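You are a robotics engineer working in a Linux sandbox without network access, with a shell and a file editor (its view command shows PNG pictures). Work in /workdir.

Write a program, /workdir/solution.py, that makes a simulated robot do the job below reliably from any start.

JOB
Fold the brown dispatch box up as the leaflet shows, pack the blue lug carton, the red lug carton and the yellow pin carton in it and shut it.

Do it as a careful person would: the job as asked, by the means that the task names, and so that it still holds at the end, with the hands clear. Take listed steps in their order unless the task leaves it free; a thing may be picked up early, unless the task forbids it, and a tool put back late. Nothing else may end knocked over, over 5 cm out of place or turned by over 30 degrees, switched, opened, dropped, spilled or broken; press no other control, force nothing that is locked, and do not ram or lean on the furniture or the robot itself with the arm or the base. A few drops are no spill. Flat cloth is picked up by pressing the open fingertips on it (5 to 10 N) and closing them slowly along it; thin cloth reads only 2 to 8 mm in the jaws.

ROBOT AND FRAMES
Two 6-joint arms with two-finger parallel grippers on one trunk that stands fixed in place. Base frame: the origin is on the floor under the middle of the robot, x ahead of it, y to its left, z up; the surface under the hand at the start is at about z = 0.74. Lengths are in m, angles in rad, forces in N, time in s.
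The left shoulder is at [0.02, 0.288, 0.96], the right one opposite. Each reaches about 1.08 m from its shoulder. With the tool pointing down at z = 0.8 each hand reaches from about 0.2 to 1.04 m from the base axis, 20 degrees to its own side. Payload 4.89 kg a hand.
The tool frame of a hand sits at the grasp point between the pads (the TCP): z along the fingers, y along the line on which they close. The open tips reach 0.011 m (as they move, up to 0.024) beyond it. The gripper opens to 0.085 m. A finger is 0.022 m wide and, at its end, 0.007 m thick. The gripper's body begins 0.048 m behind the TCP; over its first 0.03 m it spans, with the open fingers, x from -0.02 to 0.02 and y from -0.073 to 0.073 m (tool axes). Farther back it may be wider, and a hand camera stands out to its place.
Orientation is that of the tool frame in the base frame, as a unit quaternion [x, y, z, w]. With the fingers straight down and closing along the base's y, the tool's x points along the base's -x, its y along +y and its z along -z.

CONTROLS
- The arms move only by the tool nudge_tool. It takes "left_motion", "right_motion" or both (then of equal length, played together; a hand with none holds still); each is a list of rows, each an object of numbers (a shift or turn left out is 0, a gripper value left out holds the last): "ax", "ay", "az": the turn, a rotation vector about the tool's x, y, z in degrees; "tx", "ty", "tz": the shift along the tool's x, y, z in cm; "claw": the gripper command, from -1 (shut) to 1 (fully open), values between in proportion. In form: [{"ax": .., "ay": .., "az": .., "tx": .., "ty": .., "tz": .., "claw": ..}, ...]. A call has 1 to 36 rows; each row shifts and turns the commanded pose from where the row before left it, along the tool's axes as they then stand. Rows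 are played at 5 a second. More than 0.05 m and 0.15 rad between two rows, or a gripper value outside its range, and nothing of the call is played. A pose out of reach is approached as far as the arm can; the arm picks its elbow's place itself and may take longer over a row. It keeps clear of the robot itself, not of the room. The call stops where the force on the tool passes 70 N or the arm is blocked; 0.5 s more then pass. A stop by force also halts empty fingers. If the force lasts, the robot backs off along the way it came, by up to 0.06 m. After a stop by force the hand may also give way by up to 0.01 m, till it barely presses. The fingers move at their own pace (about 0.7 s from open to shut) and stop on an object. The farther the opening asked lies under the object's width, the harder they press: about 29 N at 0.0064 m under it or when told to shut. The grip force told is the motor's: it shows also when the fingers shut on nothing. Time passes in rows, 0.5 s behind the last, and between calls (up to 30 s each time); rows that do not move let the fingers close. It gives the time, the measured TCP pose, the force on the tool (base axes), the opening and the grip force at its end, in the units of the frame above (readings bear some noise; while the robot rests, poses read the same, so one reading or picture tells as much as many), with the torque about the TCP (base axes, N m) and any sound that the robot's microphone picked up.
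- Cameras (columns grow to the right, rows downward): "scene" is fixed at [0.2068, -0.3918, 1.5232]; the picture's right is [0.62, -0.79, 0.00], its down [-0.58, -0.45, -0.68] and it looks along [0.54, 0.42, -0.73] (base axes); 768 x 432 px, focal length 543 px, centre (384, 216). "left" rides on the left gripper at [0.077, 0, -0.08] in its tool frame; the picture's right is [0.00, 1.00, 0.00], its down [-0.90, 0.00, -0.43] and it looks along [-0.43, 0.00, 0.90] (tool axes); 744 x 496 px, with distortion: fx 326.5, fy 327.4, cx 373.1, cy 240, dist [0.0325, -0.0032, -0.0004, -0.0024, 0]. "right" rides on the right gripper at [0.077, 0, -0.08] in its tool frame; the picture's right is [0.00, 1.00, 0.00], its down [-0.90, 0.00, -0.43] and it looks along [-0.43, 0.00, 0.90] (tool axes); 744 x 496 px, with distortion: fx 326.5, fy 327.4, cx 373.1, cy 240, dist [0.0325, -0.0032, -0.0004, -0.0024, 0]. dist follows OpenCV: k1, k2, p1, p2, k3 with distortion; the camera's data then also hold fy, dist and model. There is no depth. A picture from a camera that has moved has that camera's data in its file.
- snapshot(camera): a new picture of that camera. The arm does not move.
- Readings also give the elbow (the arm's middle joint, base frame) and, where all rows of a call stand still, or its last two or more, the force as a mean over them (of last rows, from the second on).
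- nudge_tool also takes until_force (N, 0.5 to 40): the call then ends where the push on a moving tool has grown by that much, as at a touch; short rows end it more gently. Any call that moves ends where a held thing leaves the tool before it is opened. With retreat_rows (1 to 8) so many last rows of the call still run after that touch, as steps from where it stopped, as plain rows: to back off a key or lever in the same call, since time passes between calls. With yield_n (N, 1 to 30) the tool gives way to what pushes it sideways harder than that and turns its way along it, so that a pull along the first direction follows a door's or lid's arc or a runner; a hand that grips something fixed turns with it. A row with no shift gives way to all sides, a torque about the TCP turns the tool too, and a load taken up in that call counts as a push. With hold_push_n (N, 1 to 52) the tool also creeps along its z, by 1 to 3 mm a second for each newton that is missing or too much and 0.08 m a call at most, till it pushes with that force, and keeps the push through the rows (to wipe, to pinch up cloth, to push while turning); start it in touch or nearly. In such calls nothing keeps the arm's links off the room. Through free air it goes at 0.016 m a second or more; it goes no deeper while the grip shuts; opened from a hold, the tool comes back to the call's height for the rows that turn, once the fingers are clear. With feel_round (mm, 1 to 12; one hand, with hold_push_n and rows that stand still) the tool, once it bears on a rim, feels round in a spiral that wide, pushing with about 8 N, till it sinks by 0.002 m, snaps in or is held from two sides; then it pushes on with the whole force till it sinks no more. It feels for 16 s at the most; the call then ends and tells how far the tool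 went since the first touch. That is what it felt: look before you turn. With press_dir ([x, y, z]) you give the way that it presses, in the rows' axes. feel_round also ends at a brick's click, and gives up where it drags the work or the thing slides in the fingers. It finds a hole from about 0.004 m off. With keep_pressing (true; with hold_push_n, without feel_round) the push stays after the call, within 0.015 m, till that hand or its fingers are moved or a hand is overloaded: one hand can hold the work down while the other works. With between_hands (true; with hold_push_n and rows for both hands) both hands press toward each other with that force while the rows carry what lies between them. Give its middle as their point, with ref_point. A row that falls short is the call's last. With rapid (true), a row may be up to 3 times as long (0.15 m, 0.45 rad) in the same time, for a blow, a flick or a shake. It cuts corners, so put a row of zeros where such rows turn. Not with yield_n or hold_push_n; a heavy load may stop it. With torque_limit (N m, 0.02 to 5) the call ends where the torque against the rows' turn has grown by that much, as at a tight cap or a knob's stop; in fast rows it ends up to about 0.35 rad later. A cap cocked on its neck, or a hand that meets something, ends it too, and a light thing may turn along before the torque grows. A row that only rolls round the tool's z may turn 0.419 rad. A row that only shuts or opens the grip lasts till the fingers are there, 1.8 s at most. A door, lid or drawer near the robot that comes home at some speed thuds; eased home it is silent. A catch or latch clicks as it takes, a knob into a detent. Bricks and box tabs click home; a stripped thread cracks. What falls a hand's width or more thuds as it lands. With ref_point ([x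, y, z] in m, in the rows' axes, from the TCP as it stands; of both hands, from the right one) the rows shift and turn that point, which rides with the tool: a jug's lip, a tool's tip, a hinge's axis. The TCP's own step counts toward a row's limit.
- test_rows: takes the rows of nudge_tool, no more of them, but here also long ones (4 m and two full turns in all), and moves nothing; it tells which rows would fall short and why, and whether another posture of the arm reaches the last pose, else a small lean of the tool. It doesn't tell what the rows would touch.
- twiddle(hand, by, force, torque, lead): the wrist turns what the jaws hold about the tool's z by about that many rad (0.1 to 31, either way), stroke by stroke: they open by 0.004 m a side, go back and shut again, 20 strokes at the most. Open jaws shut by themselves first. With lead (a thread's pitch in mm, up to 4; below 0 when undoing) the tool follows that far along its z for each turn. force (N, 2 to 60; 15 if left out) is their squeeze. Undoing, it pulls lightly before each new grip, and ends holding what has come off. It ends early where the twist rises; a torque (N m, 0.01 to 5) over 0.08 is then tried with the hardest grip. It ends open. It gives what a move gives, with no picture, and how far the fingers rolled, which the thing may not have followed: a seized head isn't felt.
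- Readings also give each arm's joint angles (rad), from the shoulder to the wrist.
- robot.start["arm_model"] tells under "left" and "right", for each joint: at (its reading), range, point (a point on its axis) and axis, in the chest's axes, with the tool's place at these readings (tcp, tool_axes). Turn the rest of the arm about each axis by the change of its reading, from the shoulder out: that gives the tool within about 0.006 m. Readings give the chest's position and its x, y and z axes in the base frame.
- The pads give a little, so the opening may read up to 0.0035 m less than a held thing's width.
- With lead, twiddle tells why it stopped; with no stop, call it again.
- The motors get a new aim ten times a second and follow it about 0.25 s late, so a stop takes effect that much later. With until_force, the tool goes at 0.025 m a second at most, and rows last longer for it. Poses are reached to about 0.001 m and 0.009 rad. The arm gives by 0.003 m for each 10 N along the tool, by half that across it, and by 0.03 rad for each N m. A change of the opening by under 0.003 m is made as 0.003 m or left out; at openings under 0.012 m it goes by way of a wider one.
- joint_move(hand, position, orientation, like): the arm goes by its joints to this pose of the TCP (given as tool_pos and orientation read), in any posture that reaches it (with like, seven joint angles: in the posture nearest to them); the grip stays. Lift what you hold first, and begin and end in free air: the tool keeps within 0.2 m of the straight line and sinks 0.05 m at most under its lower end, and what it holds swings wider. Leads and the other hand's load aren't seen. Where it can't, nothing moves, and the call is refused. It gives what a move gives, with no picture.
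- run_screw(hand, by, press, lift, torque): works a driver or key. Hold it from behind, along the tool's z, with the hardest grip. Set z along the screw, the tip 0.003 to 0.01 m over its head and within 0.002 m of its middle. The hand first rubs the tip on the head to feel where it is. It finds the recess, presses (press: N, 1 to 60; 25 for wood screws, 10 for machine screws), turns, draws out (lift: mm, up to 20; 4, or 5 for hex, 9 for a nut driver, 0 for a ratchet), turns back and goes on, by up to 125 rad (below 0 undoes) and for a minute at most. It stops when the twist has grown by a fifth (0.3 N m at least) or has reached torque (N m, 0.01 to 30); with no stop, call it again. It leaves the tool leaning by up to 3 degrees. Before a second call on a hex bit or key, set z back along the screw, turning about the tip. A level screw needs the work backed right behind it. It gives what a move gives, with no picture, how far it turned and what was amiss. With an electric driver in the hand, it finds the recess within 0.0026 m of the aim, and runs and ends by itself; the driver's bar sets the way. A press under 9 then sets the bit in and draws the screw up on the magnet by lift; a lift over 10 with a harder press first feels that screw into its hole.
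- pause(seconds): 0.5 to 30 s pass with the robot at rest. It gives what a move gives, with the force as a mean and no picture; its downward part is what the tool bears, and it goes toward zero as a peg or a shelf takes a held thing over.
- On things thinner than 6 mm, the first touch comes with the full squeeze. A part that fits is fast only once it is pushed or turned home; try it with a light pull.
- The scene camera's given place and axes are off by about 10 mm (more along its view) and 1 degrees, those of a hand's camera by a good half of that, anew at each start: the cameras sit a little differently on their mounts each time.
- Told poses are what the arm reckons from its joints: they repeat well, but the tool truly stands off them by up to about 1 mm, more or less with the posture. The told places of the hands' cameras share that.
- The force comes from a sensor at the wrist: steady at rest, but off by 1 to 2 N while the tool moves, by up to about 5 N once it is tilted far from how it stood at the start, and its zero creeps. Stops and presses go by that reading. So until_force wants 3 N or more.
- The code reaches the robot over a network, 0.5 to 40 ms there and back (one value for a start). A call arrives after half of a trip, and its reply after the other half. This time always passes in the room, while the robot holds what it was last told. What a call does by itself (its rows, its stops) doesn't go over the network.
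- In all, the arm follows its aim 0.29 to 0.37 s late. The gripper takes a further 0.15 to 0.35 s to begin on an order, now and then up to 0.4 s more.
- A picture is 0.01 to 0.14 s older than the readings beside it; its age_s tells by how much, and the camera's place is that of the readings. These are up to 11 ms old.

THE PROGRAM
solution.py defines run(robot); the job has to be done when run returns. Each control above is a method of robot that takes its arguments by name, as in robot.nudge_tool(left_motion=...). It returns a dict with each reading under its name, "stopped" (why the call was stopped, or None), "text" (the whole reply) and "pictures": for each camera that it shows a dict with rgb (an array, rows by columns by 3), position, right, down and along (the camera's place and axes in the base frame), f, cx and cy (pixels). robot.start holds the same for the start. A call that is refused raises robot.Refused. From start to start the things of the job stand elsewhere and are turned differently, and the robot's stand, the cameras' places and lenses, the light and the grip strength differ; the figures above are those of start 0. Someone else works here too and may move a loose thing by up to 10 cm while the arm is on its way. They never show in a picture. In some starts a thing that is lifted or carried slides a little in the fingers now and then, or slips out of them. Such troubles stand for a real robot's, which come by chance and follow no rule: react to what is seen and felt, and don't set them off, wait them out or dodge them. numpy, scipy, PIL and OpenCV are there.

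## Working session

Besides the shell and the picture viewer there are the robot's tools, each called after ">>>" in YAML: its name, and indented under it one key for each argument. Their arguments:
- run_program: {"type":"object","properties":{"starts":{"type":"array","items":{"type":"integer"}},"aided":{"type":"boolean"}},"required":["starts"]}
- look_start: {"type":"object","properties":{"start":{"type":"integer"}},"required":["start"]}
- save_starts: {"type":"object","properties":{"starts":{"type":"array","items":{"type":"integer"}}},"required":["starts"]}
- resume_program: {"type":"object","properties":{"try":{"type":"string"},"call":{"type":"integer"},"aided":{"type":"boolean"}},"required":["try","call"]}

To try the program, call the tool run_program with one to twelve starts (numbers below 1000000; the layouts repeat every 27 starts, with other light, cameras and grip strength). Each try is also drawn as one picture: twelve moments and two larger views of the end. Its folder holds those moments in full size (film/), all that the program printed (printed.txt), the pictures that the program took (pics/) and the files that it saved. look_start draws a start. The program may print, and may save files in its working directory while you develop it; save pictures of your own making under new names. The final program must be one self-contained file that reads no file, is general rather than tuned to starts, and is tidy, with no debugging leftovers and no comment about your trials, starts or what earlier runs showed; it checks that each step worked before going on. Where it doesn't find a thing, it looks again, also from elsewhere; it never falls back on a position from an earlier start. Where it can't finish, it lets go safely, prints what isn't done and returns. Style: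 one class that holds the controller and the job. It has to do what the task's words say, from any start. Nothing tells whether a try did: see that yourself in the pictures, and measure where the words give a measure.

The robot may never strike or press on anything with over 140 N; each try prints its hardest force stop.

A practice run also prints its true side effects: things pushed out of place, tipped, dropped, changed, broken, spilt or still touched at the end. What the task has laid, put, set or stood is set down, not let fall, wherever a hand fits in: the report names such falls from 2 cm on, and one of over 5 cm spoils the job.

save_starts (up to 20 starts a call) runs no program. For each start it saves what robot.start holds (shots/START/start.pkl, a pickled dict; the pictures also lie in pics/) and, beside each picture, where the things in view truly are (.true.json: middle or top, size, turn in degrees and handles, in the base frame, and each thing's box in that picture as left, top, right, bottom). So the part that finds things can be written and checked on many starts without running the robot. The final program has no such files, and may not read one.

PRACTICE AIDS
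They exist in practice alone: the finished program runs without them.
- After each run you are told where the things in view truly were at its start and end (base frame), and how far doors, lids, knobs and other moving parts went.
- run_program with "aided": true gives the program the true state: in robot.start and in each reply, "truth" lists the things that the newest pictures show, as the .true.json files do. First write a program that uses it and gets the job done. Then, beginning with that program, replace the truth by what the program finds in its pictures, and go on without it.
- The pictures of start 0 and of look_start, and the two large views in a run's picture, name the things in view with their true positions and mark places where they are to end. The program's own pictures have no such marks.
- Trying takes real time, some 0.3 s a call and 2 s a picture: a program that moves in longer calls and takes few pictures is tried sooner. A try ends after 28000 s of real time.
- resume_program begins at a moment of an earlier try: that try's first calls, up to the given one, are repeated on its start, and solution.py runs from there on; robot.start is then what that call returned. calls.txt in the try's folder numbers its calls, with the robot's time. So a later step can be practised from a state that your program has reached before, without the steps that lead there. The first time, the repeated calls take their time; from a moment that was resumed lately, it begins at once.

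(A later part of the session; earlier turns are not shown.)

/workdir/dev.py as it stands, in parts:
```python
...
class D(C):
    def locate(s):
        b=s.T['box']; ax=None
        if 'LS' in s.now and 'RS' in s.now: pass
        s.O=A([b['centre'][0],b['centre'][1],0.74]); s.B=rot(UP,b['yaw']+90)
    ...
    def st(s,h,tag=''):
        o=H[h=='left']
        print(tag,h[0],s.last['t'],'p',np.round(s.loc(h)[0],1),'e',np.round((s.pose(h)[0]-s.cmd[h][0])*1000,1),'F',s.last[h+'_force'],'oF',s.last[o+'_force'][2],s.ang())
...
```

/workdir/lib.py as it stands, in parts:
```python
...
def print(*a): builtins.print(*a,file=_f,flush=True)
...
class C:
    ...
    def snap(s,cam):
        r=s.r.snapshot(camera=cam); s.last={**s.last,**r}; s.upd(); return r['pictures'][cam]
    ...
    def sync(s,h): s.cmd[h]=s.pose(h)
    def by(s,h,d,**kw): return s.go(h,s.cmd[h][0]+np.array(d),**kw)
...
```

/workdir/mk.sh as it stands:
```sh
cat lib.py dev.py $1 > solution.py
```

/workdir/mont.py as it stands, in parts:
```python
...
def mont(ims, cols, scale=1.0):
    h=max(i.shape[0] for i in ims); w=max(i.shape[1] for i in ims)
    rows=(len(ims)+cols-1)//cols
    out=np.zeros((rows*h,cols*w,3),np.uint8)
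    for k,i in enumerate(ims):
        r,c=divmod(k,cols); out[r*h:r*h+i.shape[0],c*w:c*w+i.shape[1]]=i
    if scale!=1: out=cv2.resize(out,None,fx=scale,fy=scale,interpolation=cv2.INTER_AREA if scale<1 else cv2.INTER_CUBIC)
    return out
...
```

View /workdir/v/a.png

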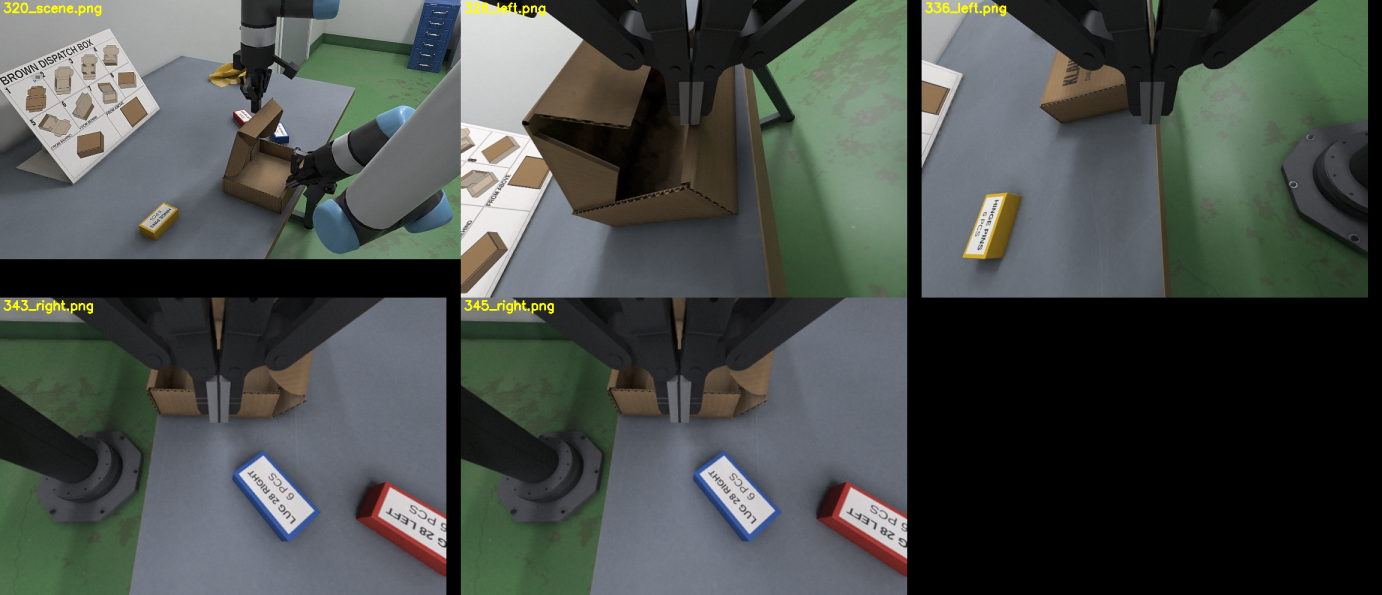

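```bash
cd /workdir; cat > e9.py <<'E'
def run(robot):
    c=D(robot); c.snap('right'); c.locate(); h='right'; c.sync(h)
    for k in range(5): c.by(h,[0,0,-0.0025]); c.st(h,'press')
    c.by(h,[0,0,0.0125]); c.st(h,'light')
    c.by(h,[0,0,0.003]); c.st(h,'light')
    for k in range(5): c.by(h,[0.002,0,0]); c.st(h,'drag'); print(c.now['box']['centre'],c.now['BW']['now'] if 'BW' in c.now else None)
    c.snap('left')
    for k in range(8): c.by(h,[0,0,0.004]); c.st(h,'up')
E
sh mk.sh e9.py
```

```text
(no output)
```

>>> resume_program:
  try: "026_start3"
  call: 288
  aided: true

```text
start 3: the program ran to its end; ended at 675 s after 22 calls; force stops 0; side effects: dispatch lid is still touched; picture: runs/027_start3/film.png
truly, at the start (base frame, m): brown dispatch box middle [0.712, -0.073, 0.741], turned -90.0 degrees; blue lug carton middle [0.682, -0.273, 0.752], turned 37.0 degrees; brown dispatch box inside top [0.713, -0.073, 0.743], turned -90.0 degrees; red lug carton middle [0.811, -0.304, 0.752], turned 52.0 degrees; yellow pin carton middle [0.78, 0.176, 0.752], turned -3.0 degrees; brown dispatch box right front ear middle [0.613, -0.193, 0.741], turned to -0.0 degrees (shut 90.0, open 0.0); brown dispatch box right side middle [0.713, -0.193, 0.741], turned to 0.0 degrees (shut 90.0, open 0.0); brown dispatch box left front ear middle [0.612, 0.045, 0.741], turned to -0.0 degrees (shut 90.0, open 0.0); brown dispatch box right back ear middle [0.809, -0.192, 0.741], turned to 0.0 degrees (shut 90.0, open 0.0); brown dispatch box left side middle [0.711, 0.046, 0.741], turned to 0.0 degrees (shut 90.0, open 0.0); brown dispatch box front wall middle [0.615, -0.074, 0.741], turned to -0.0 degrees (shut 90.0, open 0.0); brown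 dispatch box wall top middle [0.589, -0.074, 0.741], turned to -0.0 degrees (shut 90.0, open 0.0); brown dispatch box inner wall middle [0.564, -0.075, 0.741], turned to -0.0 degrees (shut 90.0, open 0.0); brown dispatch box left back ear middle [0.807, 0.046, 0.741], turned to 0.0 degrees (shut 90.0, open 0.0); brown dispatch box right lid wing middle [0.904, -0.181, 0.741], turned to 0.0 degrees (shut 90.0, open 0.0); brown dispatch box back wall middle [0.808, -0.073, 0.741], turned to -0.0 degrees (shut 90.0, open 0.0)
truly, at the end (base frame, m): brown dispatch box middle [0.627, -0.071, 0.741], turned -93.0 degrees; blue lug carton middle [0.682, -0.273, 0.752], turned 37.0 degrees; red lug carton middle [0.811, -0.304, 0.752], turned 52.0 degrees; yellow pin carton middle [0.78, 0.176, 0.752], turned -3.0 degrees; brown dispatch box lid middle [0.638, -0.072, 0.804], turned to 79.7 degrees (shut 90.0, open 0.0); brown dispatch box lid flap middle [0.57, -0.068, 0.803], turned to 99.0 degrees (shut 90.0, open 0.0); brown dispatch box wall top middle [0.557, -0.068, 0.787], turned to 86.2 degrees (shut 90.0, open 0.0); brown dispatch box right lid wing middle [0.627, -0.164, 0.788], turned to 88.6 degrees (shut 90.0, open 0.0); brown dispatch box inner wall middle [0.56, -0.068, 0.765], turned to 92.9 degrees (shut 90.0, open 0.0); brown dispatch box front wall middle [0.553, -0.068, 0.764], turned to 89.4 degrees (shut 90.0, open 0.0); brown dispatch box right side middle [0.623, -0.167, 0.764], turned to 90.8 degrees (shut 90.0, open 0.0); brown dispatch box back wall middle [0.703, -0.075, 0.764], turned to 85.7 degrees (shut 90.0, open 0.0); brown dispatch box left lid wing middle [0.635, 0.021, 0.788], turned to 88.7 degrees (shut 90.0, open 0.0); brown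 dispatch box left side middle [0.632, 0.025, 0.764], turned to 90.8 degrees (shut 90.0, open 0.0)
truly, parts that move: brown dispatch box right front ear turns from 90 (shut) to 0 (open) degrees: -0 at the start, -0 to -0 on the way, -0 at the end; brown dispatch box right side turns from 90 (shut) to 0 (open) degrees: 0 at the start, 0 to 90.8 on the way, 90.8 at the end; brown dispatch box left front ear turns from 90 (shut) to 0 (open) degrees: -0 at the start, -0 to -0 on the way, -0 at the end; brown dispatch box right back ear turns from 90 (shut) to 0 (open) degrees: 0 at the start, 0 to 90.1 on the way, 89.4 at the end; brown dispatch box left side turns from 90 (shut) to 0 (open) degrees: 0 at the start, 0 to 90.8 on the way, 90.8 at the end; brown dispatch box front wall turns from 90 (shut) to 0 (open) degrees: -0 at the start, -0 to 90.5 on the way, 89.4 at the end; brown dispatch box wall top turns from 90 (shut) to 0 (open) degrees: -0 at the start, -0 to 86.2 on the way, 86.2 at the end; brown dispatch box inner wall turns from 90 (shut) to 0 (open) degrees: -0 at the start, -0 to 93 on the way, 92.9 at the end
```

```bash
cd /workdir; ./lg2
```

```text
/workdir/runs/027_start3
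press r 659.2 p [-29.6 -34.5  42.7] e [0.3 0.  2.3] F [-1.8, -1.4, 10.4] oF -1.7 BW=90 FLAP=98 LID=93 LW=89 RW=89 
press r 660.0 p [-29.5 -34.5  42.5] e [0.3 0.  4.6] F [-1.7, -0.6, 14.5] oF -1.8 BW=90 FLAP=98 LID=93 LW=89 RW=89 
press r 660.9 p [-29.3 -34.5  42.4] e [0.4 0.  7. ] F [-2.5, -1.2, 19.3] oF -1.7 BW=90 FLAP=98 LID=93 LW=89 RW=89 
press r 661.7 p [-28.7 -34.5  42.1] e [ 1.  -0.1  9.2] F [-2.7, -1.6, 25.7] oF -2.0 BW=89 FLAP=97 LID=94 LW=89 RW=89 
press r 662.5 p [-27.5 -34.7  42.3] e [ 2.  -0.3 11.9] F [-2.6, -2.9, 29.7] oF -1.7 BW=87 FLAP=96 LID=96 LW=89 RW=89 
light r 663.4 p [-29.6 -34.5  42.9] e [ 0.3  0.  -0. ] F [0.2, 0.2, 4.3] oF -1.9 BW=90 FLAP=99 LID=93 LW=89 RW=89 
light r 664.2 p [-30.4 -35.1  44.4] e [-0.4 -0.5 -1.5] F [-0.3, -0.4, 1.0] oF -1.5 BW=90 FLAP=99 LID=92 LW=89 RW=89 
drag r 665.0 p [-28.  -34.8  44.5] e [ 0.  -0.3 -1.4] F [-1.0, 0.5, 1.0] oF -1.7 BW=88 FLAP=99 LID=94 LW=89 RW=89 
[0.627, -0.071, 0.741] 87.6
drag r 665.9 p [-26.8 -34.9  44.7] e [-0.8 -0.5 -1.2] F [-0.6, 0.8, 1.2] oF -1.9 BW=87 FLAP=99 LID=94 LW=89 RW=89 
[0.627, -0.071, 0.741] 87.3
drag r 666.7 p [-24.3 -34.8  44.5] e [-0.3 -0.5 -1.4] F [-0.9, 0.1, 1.3] oF -1.8 BW=87 FLAP=99 LID=95 LW=89 RW=89 
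[0.627, -0.071, 0.741] 87.3
drag r 667.5 p [-22.  -34.6  44.7] e [-0.  -0.5 -1.2] F [-0.8, 0.0, 1.5] oF -1.8 BW=87 FLAP=99 LID=95 LW=89 RW=89 
[0.627, -0.071, 0.741] 87.3
drag r 668.4 p [-20.  -34.4  44.9] e [-0.  -0.4 -1. ] F [-1.0, -0.1, 1.0] oF -1.9 BW=87 FLAP=99 LID=95 LW=89 RW=89 
[0.627, -0.071, 0.741] 87.3
up r 669.2 p [-19.9 -34.4  48.1] e [ 0.1 -0.4 -1.8] F [-0.1, -0.1, 0.7] oF -1.5 BW=87 FLAP=99 LID=93 LW=89 RW=89 
up r 670.1 p [-20.  -34.5  52.5] e [-0.  -0.5 -1.4] F [-0.2, -0.1, 1.0] oF -1.9 BW=87 FLAP=99 LID=90 LW=89 RW=89 
up r 670.9 p [-19.8 -34.5  56.8] e [ 0.2 -0.5 -1.1] F [0.5, -0.6, 0.6] oF -1.7 BW=87 FLAP=99 LID=88 LW=89 RW=89 
up r 671.7 p [-19.6 -34.3  60.4] e [ 0.4 -0.3 -1.5] F [1.2, -0.9, 0.7] oF -1.5 BW=87 FLAP=99 LID=86 LW=89 RW=89 
up r 672.6 p [-19.7 -34.5  63.9] e [ 0.3 -0.5 -2. ] F [0.8, -0.4, 1.1] oF -1.9 BW=86 FLAP=99 LID=85 LW=89 RW=89 
up r 673.4 p [-20.  -34.2  68.5] e [-0.  -0.2 -1.4] F [0.2, -0.7, 0.8] oF -1.5 BW=86 FLAP=99 LID=83 LW=89 RW=89 
up r 674.2 p [-19.8 -34.6  72.2] e [ 0.2 -0.6 -1.7] F [-0.4, -0.3, -0.1] oF -2.0 BW=86 FLAP=99 LID=82 LW=89 RW=89 
up r 675.1 p [-19.7 -34.4  76.5] e [ 0.3 -0.4 -1.4] F [0.4, -0.1, 0.2] oF -2.0 BW=86 FLAP=99 LID=80 LW=89 RW=89 
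```

```bash
cd /workdir; ls; cat lib.py; cat dev.py; cat e9.py; cat mk.sh lg lg2 pv
```

```text
cam.py
dev.py
e1.py
e2.py
e3.py
e4.py
e5.py
e6.py
e7.py
e8.py
e9.py
lg
lg2
lib.py
mk.sh
mont.py
pics
pv
runs
shots
solution.py
start0
v
import numpy as np, cv2, json, pickle
from scipy.spatial.transform import Rotation as Rot
np.set_printoptions(precision=4,suppress=True,linewidth=200)
_f=open('log.txt','w')
import builtins
def print(*a): builtins.print(*a,file=_f,flush=True)
def unit(v):
    v=np.array(v,float); return v/np.linalg.norm(v)
def frame(z, y):
    z=unit(z); y=np.array(y,float); y=unit(y-z*(y@z))
    return np.column_stack([np.cross(y,z),y,z])
def rot(axis,deg): return Rot.from_rotvec(unit(axis)*np.radians(deg)).as_matrix()
H=('left','right')
SHORT={'':'box','right front ear':'RFE','left front ear':'LFE','right back ear':'RBE','left back ear':'LBE','right side':'RS','left side':'LS','front wall':'FW','wall top':'WT','inner wall':'IW','back wall':'BW','lid':'LID','lid flap':'FLAP','right lid wing':'RW','left lid wing':'LW','inside':'in'}
class C:
    def __init__(s, robot):
        s.r=robot; s.last=robot.start
        s.cmd={h:s.pose(h) for h in H}; s.T={}; s.upd()
    def upd(s):
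        s.now={}
        for t in s.last.get('truth') or []:
            n=t['name']; n=SHORT.get(n[19:],n) if n.startswith('brown disp') else n
            s.T[n]=t; s.now[n]=t
    def pose(s,h):
        return np.array(s.last[h+'_tool_pos']), Rot.from_quat(s.last[h+'_orientation']).as_matrix()
    def snap(s,cam):
        r=s.r.snapshot(camera=cam); s.last={**s.last,**r}; s.upd(); return r['pictures'][cam]
    def ang(s):
        b=s.now.get('box')
        return ' '.join(f"{n}={t['now']:.0f}" for n,t in sorted(s.now.items()) if 'now' in t and abs(t['now'])>0.6)+(' box%s %s %s'%(b['centre'],b['yaw'],b['tilt']) if b else '')
    def show(s,tag=''): print(tag,'t',s.last['t'],s.ang())
    def state(s,h,tag=''):
        p,R=s.pose(h); o=H[h=='left']
        print(tag,h[0],s.last['t'],'p',np.round((p+R[:,2]*TIP)*1000,1),'e',np.round((p-s.cmd[h][0])*1000,1),'F',s.last[h+'_force'],'oF',s.last[o+'_force'],s.ang())
    def move(s,left=None,right=None,step=0.03,turn=0.12,claw={},hold=0,**kw):
        """left/right: list of (p,R) waypoints of equal length"""
        W={h:w for h,w in zip(H,(left,right)) if w is not None}
        n=max(len(w) for w in W.values())
        rows={h:[] for h in W}; cur={h:s.cmd[h] for h in W}
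        for k in range(n):
            tg={h:(W[h][min(k,len(W[h])-1)] if W[h] else cur[h]) for h in W}
            rv={h:Rot.from_matrix(cur[h][1].T@tg[h][1]).as_rotvec() for h in W}
            m=int(max(1,*[max(np.ceil(np.linalg.norm(np.array(tg[h][0])-cur[h][0])/step-1e-6),np.ceil(np.linalg.norm(rv[h])/turn-1e-6)) for h in W]))
            for h in W:
                Rc=cur[h][1]
                for i in range(m):
                    d=Rc.T@(np.array(tg[h][0])-cur[h][0])/m*100; a=np.degrees(rv[h]/m)
                    rows[h].append(dict(tx=d[0],ty=d[1],tz=d[2],ax=a[0],ay=a[1],az=a[2]))
                    Rc=Rc@Rot.from_rotvec(rv[h]/m).as_matrix()
                cur[h]=(np.array(tg[h][0],float),tg[h][1])
        for h in W:
            rows[h]+=[dict(tx=0.0) for _ in range(hold)]
            if not rows[h]: rows[h]=[dict(tx=0.0)]
            if h in claw: rows[h][0]['claw']=claw[h]
        N=len(next(iter(rows.values())))
        for i in range(0,N,36):
            s.last=s.r.nudge_tool(**{h+'_motion':rows[h][i:i+36] for h in W},**kw); s.upd()
            extra=[l for l in s.last['text'].split('\n') if not l.startswith(('t:','left_','right_','chest','stops so far','left joints allow','right joints allow'))]
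            if extra: print('  >>',[e[:110] if 'changed by as much' not in e else 'touch' for e in extra])
            if s.last['stopped'] or 'out of reach' in s.last['text']:
                for h in W: s.cmd[h]=s.pose(h)
                return False
        s.cmd.update(cur); return True
    def go(s,h,p,R=None,claw=None,**kw):
        return s.move(**{h:[(p,s.cmd[h][1] if R is None else R)]},claw={} if claw is None else {h:claw},**kw)
    def sync(s,h): s.cmd[h]=s.pose(h)
    def by(s,h,d,**kw): return s.go(h,s.cmd[h][0]+np.array(d),**kw)
DOWN=frame([0,0,-1],[0,1,0])
TIP=0.0235
def tipw(p,R): return (np.array(p,float)-R[:,2]*TIP,R)
from numpy import sin,cos,radians as rad
A=np.array
UP=A([0,0,1.])
class D(C):
    def locate(s):
        b=s.T['box']; ax=None
        if 'LS' in s.now and 'RS' in s.now: pass
        s.O=A([b['centre'][0],b['centre'][1],0.74]); s.B=rot(UP,b['yaw']+90)
    def W(s,p,R): # box mm -> world tcp pose
        R=s.B@R; return (s.O+s.B@A(p,float)/1000-R[:,2]*TIP,R)
    def loc(s,h):
        p,R=s.pose(h); return s.B.T@(p+R[:,2]*TIP-s.O)*1000, s.B.T@R
    def st(s,h,tag=''):
        o=H[h=='left']
        print(tag,h[0],s.last['t'],'p',np.round(s.loc(h)[0],1),'e',np.round((s.pose(h)[0]-s.cmd[h][0])*1000,1),'F',s.last[h+'_force'],'oF',s.last[o+'_force'][2],s.ang())
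    def path(s,h,pts,R=None,claw=None,**kw):
        w=[s.W(*(p if R is None else (p,R))) for p in pts]
        return s.move(**{h:w},claw={} if claw is None else {h:claw},**kw)
    def tool(s,h,out=0,back=0,x=None):
        """tool leaning outward / toward robot; camera on the outer side"""
        g=1 if h=='left' else -1
        x=A([0,g,0.]) if x is None else A(x,float)
        return rot([1,0,0],-g*out)@rot([0,1,0],-back)@frame(-UP,np.cross(-UP,x))
    def hold(s,h,u,v,out,depth=14):
        R=s.tool(h,out); z=3+11*sin(rad(out))
        s.path(h,[(u,v,90),(u,v,z+3)],R,claw=-1)
        s.path(h,[(u,v,z-depth)],R,step=0.005); s.st(h,'hold')
    def up(s,h,z=100):
        p,R=s.cmd[h]; p=p.copy(); p[2]=0.74+z/1000+TIP; s.go(h,p,R)
    def park(s,h,v=170,u=0):
        g=1 if h=='left' else -1
        s.up(h); s.path(h,[(u,g*v,110)],s.tool(h),claw=-1)
    def side(s,h,u=0,peak=146):
        g=1 if h=='left' else -1; o=H[h=='left']; R=s.tool(h)
        s.path(h,[(u,g*158,90),(u,g*158,10)],R,claw=-1)
        s.hold(o,u,-g*40,15,depth=17)
        def arc(th,pre,dz=-1): return (u,g*(96.5+11+(45-pre)*cos(rad(th))),(45-pre)*sin(rad(th))+dz)
        s.path(h,[arc(0,-5),arc(0,9)],R,step=0.004); s.st(h,'pre')
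        s.path(h,[arc(a,9,0) for a in (15,30,45)],R); s.st(h,'45')
        s.path(h,[arc(45,-10),arc(20,-10,-5),arc(0,-5,1)],R); s.st(h,'free')
        def P(th,r=36):
            t=rad(th)
            if th<=90: return (u,g*(96.5+45*cos(t)+1.5*sin(t)+10),min(0.5*th,25))
            return (u,g*(96.5+r*cos(t)+1.5*sin(t)+11),1.5+r*sin(t)-1.5*cos(t))
        s.path(h,[P(a) for a in list(range(10,peak,10))+[peak]],R,step=0.008,hold=2); s.st(h,'peak'); s.wait(12); s.st(h,'dwelt')
        s.path(h,[A(P(a))+[0,g*4,2] for a in (130,110,90,70)]+[(u,g*135,30),(u,g*135,90)],R,step=0.012); s.st(h,'rest')
    def grip(s,h,mm,hold=3):
        s.move(**{h:[]},claw={h:max(-1,mm/42.5-1)},hold=hold)
    def ear2(s,h,end,sig=91,peak=153,e0=-6):
        g=1 if h=='left' else -1
        er=A([0,g*cos(rad(sig)),sin(rad(sig))]); n=A([0,-g*sin(rad(sig)),cos(rad(sig))])
        def P(e,lift=0):
            d=cos(rad(e))*A([end,0,0])+sin(rad(e))*n
            return (A([end*71,g*96.5,1.5])+(20+lift)*er+39*d, frame(-er,np.cross(-er,-d)))
        s.path(h,[P(e0,60),P(e0)],claw=62/42.5-1); s.grip(h,0); s.st(h,'pinch %.4f'%s.last[h+'_opening'])
        s.path(h,[P(e) for e in list(range(e0+8,peak,8))+[peak]],turn=0.145,hold=1); s.wait(16); s.st(h,'ear peak')
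        s.path(h,[P(e) for e in range(peak,88,-8)],turn=0.145); s.grip(h,25)
        s.path(h,[P(90,70)]); s.st(h,'ear rest')
        s.path(h,[(P(90,70)[0],s.tool(h))])
    def shift(s,h,dx,dy=0,yaw=0,sig=90):
        g=1 if h=='left' else -1
        er=A([0,g*cos(rad(sig)),sin(rad(sig))]); R=frame(-er,[0,1,0])
        P=lambda r:(A([0,g*96.5,1.5])+r*er,R)
        s.path(h,[P(100),P(22)],claw=30/42.5-1); s.grip(h,0); s.st(h,'pinch %.4f'%s.last[h+'_opening'])
        s.O=s.O+A([dx,dy,0])/1000; s.B=s.B@rot(UP,yaw)
        s.path(h,[P(22)],step=0.01); s.grip(h,30); s.path(h,[P(100)]); s.st(h,'moved')
    def ext(s,w): return 11+np.sqrt(57**2-(w/2-6.5)**2)-44.2
    def F(s,u,z,w,tilt=0,v=0,h='right'):
        """pose with the far finger's inner tip edge at (u,z)"""
        R=s.tool(h,back=tilt); y=R[:,1]*np.sign(R[0,1])
        return (A([u,v,z])-y*w/2+R[:,2]*(23.5-s.ext(w)),R)
    def wait(s,t): s.last=s.r.pause(seconds=t); s.upd()
    def roll(s,h,v=-8):
        F=lambda u,z,t=0:((u,v,z),s.tool(h,back=t))
        s.path(h,[F(-200,80),F(-195,-22,45),F(-168,-22,45)],claw=-1)
        w=[F(-166,-5,45),F(-160,15,45)]+[F(-74-80*cos(rad(a))-7*sin(rad(a)),80*sin(rad(a))-5*cos(rad(a)),t) for a,t in ((30,40),(45,30),(60,20),(75,10),(88,0))]
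        s.path(h,w,step=0.01); s.st(h,'up')
        for u,z in ((-72,81),(-62,79),(-52,74),(-44,66),(-39,56),(-36,46),(-37,38),(-40,30)):
            s.path(h,[F(u,z)],step=0.005); s.st(h,(u,z))
        s.snap(h); s.wait(8); s.st(h,'dwelt')
        s.path(h,[F(-38,36),F(-40,56),F(-52,74),F(-72,84),F(-100,84),F(-130,84)],step=0.01); s.st(h,'rest'); s.snap(h)
    def N(s,h,u,z,w,tilt,v):
        R=s.tool(h,back=tilt); y=R[:,1]*np.sign(R[0,1])
        return (A([u,v,z])+y*w/2+R[:,2]*(23.5-s.ext(w)),R)
    def crimp(s,h,v=-8):
        N=lambda u,z,w,t:s.N(h,u,z,w,t,v)
        s.path(h,[N(-150,60,85,45),N(-125,24,85,45)],claw=1)
        s.path(h,[N(-96,22,85,45),N(-85,26,85,50),N(-75,28,85,55)],step=0.005); s.st(h,'in'); s.snap(h)
        for z,w,t in ((28,72,55),(28,60,53),(27,52,45),(25,47,32),(22,43,20),(18,36,10),(15,28,4),(14,20,0),(14,14,0),(14,8,0)):
            s.path(h,[N(-75,z,w,t)],claw=w/42.5-1,step=0.003,turn=0.05,hold=1); s.st(h,(w,t,s.last[h+'_opening'],s.last[h+'_grip_force']))
            if w in (52,36,20): s.snap(h)
        s.grip(h,0); s.st(h,('shut',s.last[h+'_opening'])); s.snap(h)
    def holdR(s,h,u,v,R,depth=12):
        z=3+11*abs(R[2,0])+4.5*abs(R[2,1])
        s.path(h,[(u,v,110),(u,v,z+3)],R,claw=-1)
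        s.path(h,[(u,v,z-depth)],R,step=0.005); s.st(h,'hold')
    def flat(s,h,c,d,L,peak,dwell,pre=9,R=None,low=-1):
        """fold a panel lying on the table: hinge point c (u,v), outward direction d, length L"""
        c=A([*c,0.]); d=A([*d,0.]); R=s.tool(h,x=d) if R is None else R
        Q=lambda a,z:c+a*d+z*UP
        arc=lambda th,pre,dz=low:Q(11+(L-pre)*cos(rad(th)),(L-pre)*sin(rad(th))+dz)
        s.path(h,[Q(L+17,90),Q(L+17,10)],R,claw=-1)
        yield
        s.path(h,[arc(0,-5),arc(0,pre)],R,step=0.004); s.st(h,'pre')
        s.path(h,[arc(a,pre,low+1) for a in (15,30,45)],R); s.st(h,'45')
        s.path(h,[arc(45,-10),arc(20,-10,-5),arc(0,-5,0)],R); s.st(h,'free')
        def P(th,r=L-9):
            t=rad(th)
            if th<=90: return Q(L*cos(t)+1.5*sin(t)+10,np.clip(L*sin(t)-11+low,low/2,L-18))
            return Q(r*cos(t)+1.5*sin(t)+11,1.5+r*sin(t)-1.5*cos(t))
        s.path(h,[P(a) for a in list(range(10,peak,10))+[peak]],R,step=0.008,hold=2); s.st(h,'peak'); s.wait(dwell); s.st(h,'dwelt')
        s.path(h,[P(a)+4*d+2*UP for a in (130,110,90,70)]+[Q(L-5,30),Q(L-5,90)],R,step=0.012); s.st(h,'rest')
    def drag(s,h,dx,dy=0,yaw=0):
        R=s.tool(h); P=lambda z:((-70.6,0,z),R)
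        s.path(h,[P(100),P(22)],claw=34/42.5-1); s.grip(h,0); s.st(h,'pinch %.4f'%s.last[h+'_opening'])
        s.O=s.O+A([dx,dy,0])/1000; s.B=s.B@rot(UP,yaw)
        s.path(h,[P(22)],step=0.01); s.grip(h,34); s.path(h,[P(100)]); s.st(h,'moved')
    def presswall(s,h,v,depth=9):
        R=s.tool(h,back=40,out=10)
        s.path(h,[(-72,v,110),(-70,v,56)],R,claw=-1); s.path(h,[(-70,v,51-depth)],R,step=0.005); s.st(h,'hold')
def run(robot):
    c=D(robot); c.snap('right'); c.locate(); h='right'; c.sync(h)
    for k in range(5): c.by(h,[0,0,-0.0025]); c.st(h,'press')
    c.by(h,[0,0,0.0125]); c.st(h,'light')
    c.by(h,[0,0,0.003]); c.st(h,'light')
    for k in range(5): c.by(h,[0.002,0,0]); c.st(h,'drag'); print(c.now['box']['centre'],c.now['BW']['now'] if 'BW' in c.now else None)
    c.snap('left')
    for k in range(8): c.by(h,[0,0,0.004]); c.st(h,'up')
cat lib.py dev.py $1 > solution.py
d=$(ls -dt /workdir/runs/* | head -1); echo $d; cat $(find $d -name log.txt) | sed 's/box\[.*//' | grep -vE "${1:-^xxx}" | cut -c1-200
./lg "$1" | sed 's/ .[BF]E=[0-9]*//g;s/ [LR]S=[0-9]*//g;s/ \(FW\|IW\|WT\)=[0-9]*//g'
cd /workdir; python3 - "$@" <<'F'
import cv2,glob,sys,os
from mont import mont
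d=max(glob.glob('runs/*'),key=os.path.getmtime)
f=sorted(glob.glob(d+'/pics/*.png'))
sel=sys.argv[3:]
if sel and sel[0].startswith('-'): f=f[int(sel[0]):]
elif sel: f=[k for k in f if any(s in os.path.basename(k) for s in sel)]
ims=[]
for k in f:
    i=cv2.imread(k)
    if 'scene' not in k: i=cv2.rotate(i,cv2.ROTATE_180)
    cv2.putText(i,os.path.basename(k),(5,20),0,0.7,(0,255,255),2); ims.append(i)
cv2.imwrite('v/a.png',mont(ims,int(sys.argv[1]),float(sys.argv[2])))
F
```

```bash
cd /workdir; ls runs; ls start0 start0/pics; cat cam.py; ls shots/3 shots/3/pics; cat shots/3/pics/*scene.true.json | head -150
```

```text
003_start3
004_start3
005_start3
006_start3
007_start3
008_start3
009_start3
010_start3
011_start3
012_start3
013_start3
014_start3
015_start3
016_start3
017_start3
018_start3
019_start3
020_start3
021_start3
022_start3
023_start3
024_start3
025_start3
026_start3
027_start3
start0:
pics

start0/pics:
000_left.json
000_left.png
000_right.json
000_right.png
000_scene.json
000_scene.png
import numpy as np, cv2, json, pickle
def load(path):
    c=json.load(open(path.replace('.png','.json'))); c={k:(np.array(v) if isinstance(v,list) else v) for k,v in c.items()}
    c['rgb']=cv2.imread(path)[:,:,::-1].copy(); return c
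def project(c,P):
    d=np.asarray(P,float)-c['position']; z=d@c['along']; x=d@c['right']/z; y=d@c['down']/z
    if 'dist' in c:
        k1,k2,p1,p2,k3=c['dist']; r=x*x+y*y; g=1+r*(k1+r*(k2+r*k3))
        x,y=x*g+2*p1*x*y+p2*(r+2*x*x), y*g+p1*(r+2*y*y)+2*p2*x*y
    return np.stack([c['cx']+c['f']*x,c['cy']+c.get('fy',c['f'])*y],-1)
def ortho(c,x0,x1,y0,y1,z,res):
    X,Y=np.meshgrid(np.arange(x1,x0,-res),np.arange(y1,y0,-res),indexing='ij')
    uv=project(c,np.stack([X,Y,X*0+z],-1)).astype(np.float32)
    return cv2.remap(c['rgb'],uv[...,0],uv[...,1],cv2.INTER_CUBIC)
shots/3:
pics
start.pkl

shots/3/pics:
000_left.json
000_left.png
000_left.true.json
000_right.json
000_right.png
000_right.true.json
000_scene.json
000_scene.png
000_scene.true.json
{"time_s": 0.0, "things": [{"name": "brown dispatch box", "centre": [0.712, -0.073, 0.741], "size": [0.193, 0.148, 0.003], "yaw": -90.0, "tilt": 0, "foot_top_z": [0.74, 0.743], "box": [326, 240, 466, 337]}, {"name": "blue lug carton", "centre": [0.682, -0.273, 0.752], "size": [0.042, 0.08, 0.024], "yaw": 37.0, "tilt": 0, "foot_top_z": [0.74, 0.764], "box": [447, 204, 482, 241]}, {"name": "brown dispatch box inside", "top": [0.713, -0.073, 0.743], "size": [0.166, 0.111], "yaw": -90.0}, {"name": "red lug carton", "centre": [0.811, -0.304, 0.752], "size": [0.042, 0.08, 0.024], "yaw": 52.0, "tilt": 0, "foot_top_z": [0.74, 0.764], "box": [388, 182, 426, 215]}, {"name": "yellow pin carton", "centre": [0.78, 0.176, 0.752], "size": [0.042, 0.08, 0.024], "yaw": -3.0, "tilt": 0, "foot_top_z": [0.74, 0.764], "box": [231, 337, 298, 402]}, {"name": "brown dispatch box right front ear", "centre": [0.613, -0.193, 0.741], "handles": [[0.591, -0.189, 0.741]], "moves": "turns", "axis": [-0.01, 1.0, 0.0], "pivot": [0.642, -0.194, 0.741], "now": -0.0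, "shut_open": [90.0, 0.0], "box": [465, 249, 505, 272]}, {"name": "brown dispatch box right side", "centre": [0.713, -0.193, 0.741], "moves": "turns", "axis": [-1.0, -0.01, 0.0], "pivot": [0.712, -0.17, 0.741], "now": 0.0, "shut_open": [90.0, 0.0], "box": [387, 228, 474, 262]}, {"name": "brown dispatch box left front ear", "centre": [0.612, 0.045, 0.741], "handles": [[0.589, 0.035, 0.741]], "moves": "turns", "axis": [-0.01, 1.0, 0.0], "pivot": [0.64, 0.046, 0.741], "now": -0.0, "shut_open": [90.0, 0.0], "box": [401, 336, 453, 366]}, {"name": "brown dispatch box right back ear", "centre": [0.809, -0.192, 0.741], "handles": [[0.828, -0.187, 0.741]], "moves": "turns", "axis": [0.01, -1.0, 0.0], "pivot": [0.783, -0.193, 0.741], "now": 0.0, "shut_open": [90.0, 0.0], "box": [362, 224, 398, 240]}, {"name": "brown dispatch box left side", "centre": [0.711, 0.046, 0.741], "moves": "turns", "axis": [1.0, 0.01, 0.0], "pivot": [0.711, 0.023, 0.741], "now": 0.0, "shut_open": [90.0, 0.0], "box": [311, 305, 415, 357]}, {"name": "brown dispatch box front wall", "centre": [0.615, -0.074, 0.741], "moves": "turns", "axis": [-0.01, 1.0, 0.0], "pivot": [0.638, -0.074, 0.741], "now": -0.0, "shut_open": [90.0, 0.0], "box": [417, 263, 493, 347]}, {"name": "brown dispatch box wall top", "centre": [0.589, -0.074, 0.741], "moves": "turns", "axis": [-0.01, 1.0, 0.0], "pivot": [0.593, -0.074, 0.741], "now": -0.0, "shut_open": [90.0, 0.0], "box": [448, 271, 496, 347]}, {"name": "brown dispatch box inner wall", "centre": [0.564, -0.075, 0.741], "handles": [[0.55, -0.075, 0.741]], "moves": "turns", "axis": [-0.01, 1.0, 0.0], "pivot": [0.586, -0.074, 0.741], "now": -0.0, "shut_open": [90.0, 0.0], "box": [452, 272, 522, 356]}, {"name": "brown dispatch box left back ear", "centre": [0.807, 0.046, 0.741],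 "handles": [[0.826, 0.037, 0.741]], "moves": "turns", "axis": [0.01, -1.0, 0.0], "pivot": [0.782, 0.047, 0.741], "now": 0.0, "shut_open": [90.0, 0.0], "box": [286, 296, 327, 323]}, {"name": "brown dispatch box right lid wing", "centre": [0.904, -0.181, 0.741], "handles": [[0.914, -0.193, 0.741]], "moves": "turns", "axis": [-1.0, -0.01, 0.0], "pivot": [0.901, -0.164, 0.741], "now": 0.0, "shut_open": [90.0, 0.0], "box": [300, 210, 360, 234]}, {"name": "brown dispatch box back wall", "centre": [0.808, -0.073, 0.741], "moves": "turns", "axis": [0.01, -1.0, 0.0], "pivot": [0.786, -0.073, 0.741], "now": -0.0, "shut_open": [90.0, 0.0], "box": [301, 234, 385, 305]}]}
```

```bash
cd /workdir; ls v pics; ls runs/027_start3 runs/027_start3/film; cat runs/026_start3/solution.py | sed -n '/^def run/,$p'; ./lg2
```

```text
pics:

v:
a.png
b.png
runs/027_start3:
calls.txt
film
film.png
log.txt
pics
printed.txt
solution.py

runs/027_start3/film:
00_616s.png
01_616s.png
02_616s.png
03_649s.png
04_649s.png
05_649s.png
06_649s.png
07_649s.png
08_649s.png
09_675s.png
10_675s.png
11_675s.png
def run(robot):
    c=D(robot); c.snap('right'); c.locate()
    h='right'; c.presswall('left',45)
    R=c.tool(h,x=[-1,0,0]); v=-35
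    C_=lambda a:(74+183*cos(rad(a))+11-3*cos(rad(a)),v,1.5+183*sin(rad(a))-18)
    c.path(h,[(200,v,190),A(C_(14))+[15,0,90],A(C_(14))+[15,0,0],A(C_(14))+[-3,0,0]],R,claw=-1)
    for a in (22,30,45,60,75,90,100):
        c.path(h,[C_(a-7),C_(a)],R,step=0.015); c.st(h,a)
    c.wait(8); c.snap('scene')
    def L(b,r=110): return (74-r*sin(rad(b))+1.5*cos(rad(b))+11*np.clip(4*cos(rad(b)),0,1),v,46.5+r*cos(rad(b))+1.5*sin(rad(b)))
    for b in (20,30,40,50,60):
        c.path(h,[L(b-5),L(b)],R,step=0.01); c.st(h,b)
    c.snap('left'); c.by('left',[-0.03,0,0.03]); c.path('left',[(-120,200,110)],c.tool('left',back=20)); c.st(h,'left off')
    for b in (65,70,75,80,85,90,93):
        c.path(h,[L(b)],R,step=0.005); c.st(h,b)
    c.snap('left'); c.wait(10); c.up(h,120); c.st(h,'off'); c.park(h); c.wait(10); c.snap(h); c.show(); c.wait(30); c.snap(h); c.show()
/workdir/runs/027_start3
press r 659.2 p [-29.6 -34.5  42.7] e [0.3 0.  2.3] F [-1.8, -1.4, 10.4] oF -1.7 BW=90 FLAP=98 LID=93 LW=89 RW=89 
press r 660.0 p [-29.5 -34.5  42.5] e [0.3 0.  4.6] F [-1.7, -0.6, 14.5] oF -1.8 BW=90 FLAP=98 LID=93 LW=89 RW=89 
press r 660.9 p [-29.3 -34.5  42.4] e [0.4 0.  7. ] F [-2.5, -1.2, 19.3] oF -1.7 BW=90 FLAP=98 LID=93 LW=89 RW=89 
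press r 661.7 p [-28.7 -34.5  42.1] e [ 1.  -0.1  9.2] F [-2.7, -1.6, 25.7] oF -2.0 BW=89 FLAP=97 LID=94 LW=89 RW=89 
press r 662.5 p [-27.5 -34.7  42.3] e [ 2.  -0.3 11.9] F [-2.6, -2.9, 29.7] oF -1.7 BW=87 FLAP=96 LID=96 LW=89 RW=89 
light r 663.4 p [-29.6 -34.5  42.9] e [ 0.3  0.  -0. ] F [0.2, 0.2, 4.3] oF -1.9 BW=90 FLAP=99 LID=93 LW=89 RW=89 
light r 664.2 p [-30.4 -35.1  44.4] e [-0.4 -0.5 -1.5] F [-0.3, -0.4, 1.0] oF -1.5 BW=90 FLAP=99 LID=92 LW=89 RW=89 
drag r 665.0 p [-28.  -34.8  44.5] e [ 0.  -0.3 -1.4] F [-1.0, 0.5, 1.0] oF -1.7 BW=88 FLAP=99 LID=94 LW=89 RW=89 
[0.627, -0.071, 0.741] 87.6
drag r 665.9 p [-26.8 -34.9  44.7] e [-0.8 -0.5 -1.2] F [-0.6, 0.8, 1.2] oF -1.9 BW=87 FLAP=99 LID=94 LW=89 RW=89 
[0.627, -0.071, 0.741] 87.3
drag r 666.7 p [-24.3 -34.8  44.5] e [-0.3 -0.5 -1.4] F [-0.9, 0.1, 1.3] oF -1.8 BW=87 FLAP=99 LID=95 LW=89 RW=89 
[0.627, -0.071, 0.741] 87.3
drag r 667.5 p [-22.  -34.6  44.7] e [-0.  -0.5 -1.2] F [-0.8, 0.0, 1.5] oF -1.8 BW=87 FLAP=99 LID=95 LW=89 RW=89 
[0.627, -0.071, 0.741] 87.3
drag r 668.4 p [-20.  -34.4  44.9] e [-0.  -0.4 -1. ] F [-1.0, -0.1, 1.0] oF -1.9 BW=87 FLAP=99 LID=95 LW=89 RW=89 
[0.627, -0.071, 0.741] 87.3
up r 669.2 p [-19.9 -34.4  48.1] e [ 0.1 -0.4 -1.8] F [-0.1, -0.1, 0.7] oF -1.5 BW=87 FLAP=99 LID=93 LW=89 RW=89 
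up r 670.1 p [-20.  -34.5  52.5] e [-0.  -0.5 -1.4] F [-0.2, -0.1, 1.0] oF -1.9 BW=87 FLAP=99 LID=90 LW=89 RW=89 
up r 670.9 p [-19.8 -34.5  56.8] e [ 0.2 -0.5 -1.1] F [0.5, -0.6, 0.6] oF -1.7 BW=87 FLAP=99 LID=88 LW=89 RW=89 
up r 671.7 p [-19.6 -34.3  60.4] e [ 0.4 -0.3 -1.5] F [1.2, -0.9, 0.7] oF -1.5 BW=87 FLAP=99 LID=86 LW=89 RW=89 
up r 672.6 p [-19.7 -34.5  63.9] e [ 0.3 -0.5 -2. ] F [0.8, -0.4, 1.1] oF -1.9 BW=86 FLAP=99 LID=85 LW=89 RW=89 
up r 673.4 p [-20.  -34.2  68.5] e [-0.  -0.2 -1.4] F [0.2, -0.7, 0.8] oF -1.5 BW=86 FLAP=99 LID=83 LW=89 RW=89 
up r 674.2 p [-19.8 -34.6  72.2] e [ 0.2 -0.6 -1.7] F [-0.4, -0.3, -0.1] oF -2.0 BW=86 FLAP=99 LID=82 LW=89 RW=89 
up r 675.1 p [-19.7 -34.4  76.5] e [ 0.3 -0.4 -1.4] F [0.4, -0.1, 0.2] oF -2.0 BW=86 FLAP=99 LID=80 LW=89 RW=89 
```

View /workdir/start0/pics/000_scene.png

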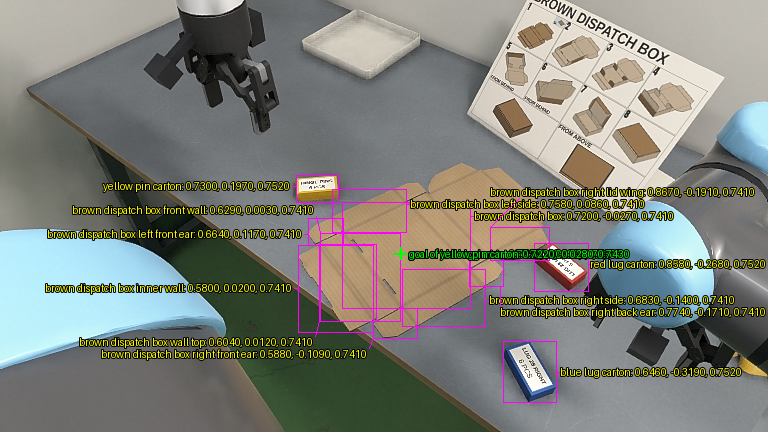

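```bash
cd /workdir; ls runs/003_start3/pics runs/004_start3/pics; ls -la v; ls /workdir/runs/*/pics | wc -l
```

```text
runs/003_start3/pics:
000_left.json
000_left.png
000_right.json
000_right.png
000_scene.json
000_scene.png
003_left.json
003_left.png
006_left.json
006_left.png
008_left.json
008_left.png
010_left.json
010_left.png
012_left.json
012_left.png
015_left.json
015_left.png
017_left.json
017_left.png
019_left.json
019_left.png
020_scene.json
020_scene.png

runs/004_start3/pics:
000_left.json
000_left.png
000_right.json
000_right.png
000_scene.json
000_scene.png
004_right.json
004_right.png
006_right.json
006_right.png
008_right.json
008_right.png
032_right.json
032_right.png
038_right.json
038_right.png
040_scene.json
040_scene.png
total 2480
drwxr-xr-x 2 agent agent    4096 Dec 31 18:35 .
drwxr-xr-x 7 agent agent    4096 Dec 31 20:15 ..
-rw-r--r-- 1 agent agent  874486 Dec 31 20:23 a.png
-rw-r--r-- 1 agent agent 1652726 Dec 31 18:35 b.png
443
```

```bash
cd /workdir; cat mont.py; python3 - <<'F'
import cv2,glob
from mont import mont
f=sorted(glob.glob('runs/003_start3/pics/*left.png'))
ims=[]
for k in f:
    i=cv2.rotate(cv2.imread(k),cv2.ROTATE_180); cv2.putText(i,k[-12:],(5,20),0,0.7,(0,255,255),2); ims.append(i)
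cv2.imwrite('v/a.png',mont(ims,3,0.6))
F
```

```text
import sys, cv2, numpy as np
def mont(ims, cols, scale=1.0):
    h=max(i.shape[0] for i in ims); w=max(i.shape[1] for i in ims)
    rows=(len(ims)+cols-1)//cols
    out=np.zeros((rows*h,cols*w,3),np.uint8)
    for k,i in enumerate(ims):
        r,c=divmod(k,cols); out[r*h:r*h+i.shape[0],c*w:c*w+i.shape[1]]=i
    if scale!=1: out=cv2.resize(out,None,fx=scale,fy=scale,interpolation=cv2.INTER_AREA if scale<1 else cv2.INTER_CUBIC)
    return out
if __name__=='__main__':
    out,cols,scale=sys.argv[1],int(sys.argv[2]),float(sys.argv[3])
    ims=[]
    for f in sys.argv[4:]:
        i=cv2.imread(f); cv2.putText(i,f[-28:],(5,18),0,0.6,(0,255,255),2); ims.append(i)
    cv2.imwrite(out,mont(ims,cols,scale))
```

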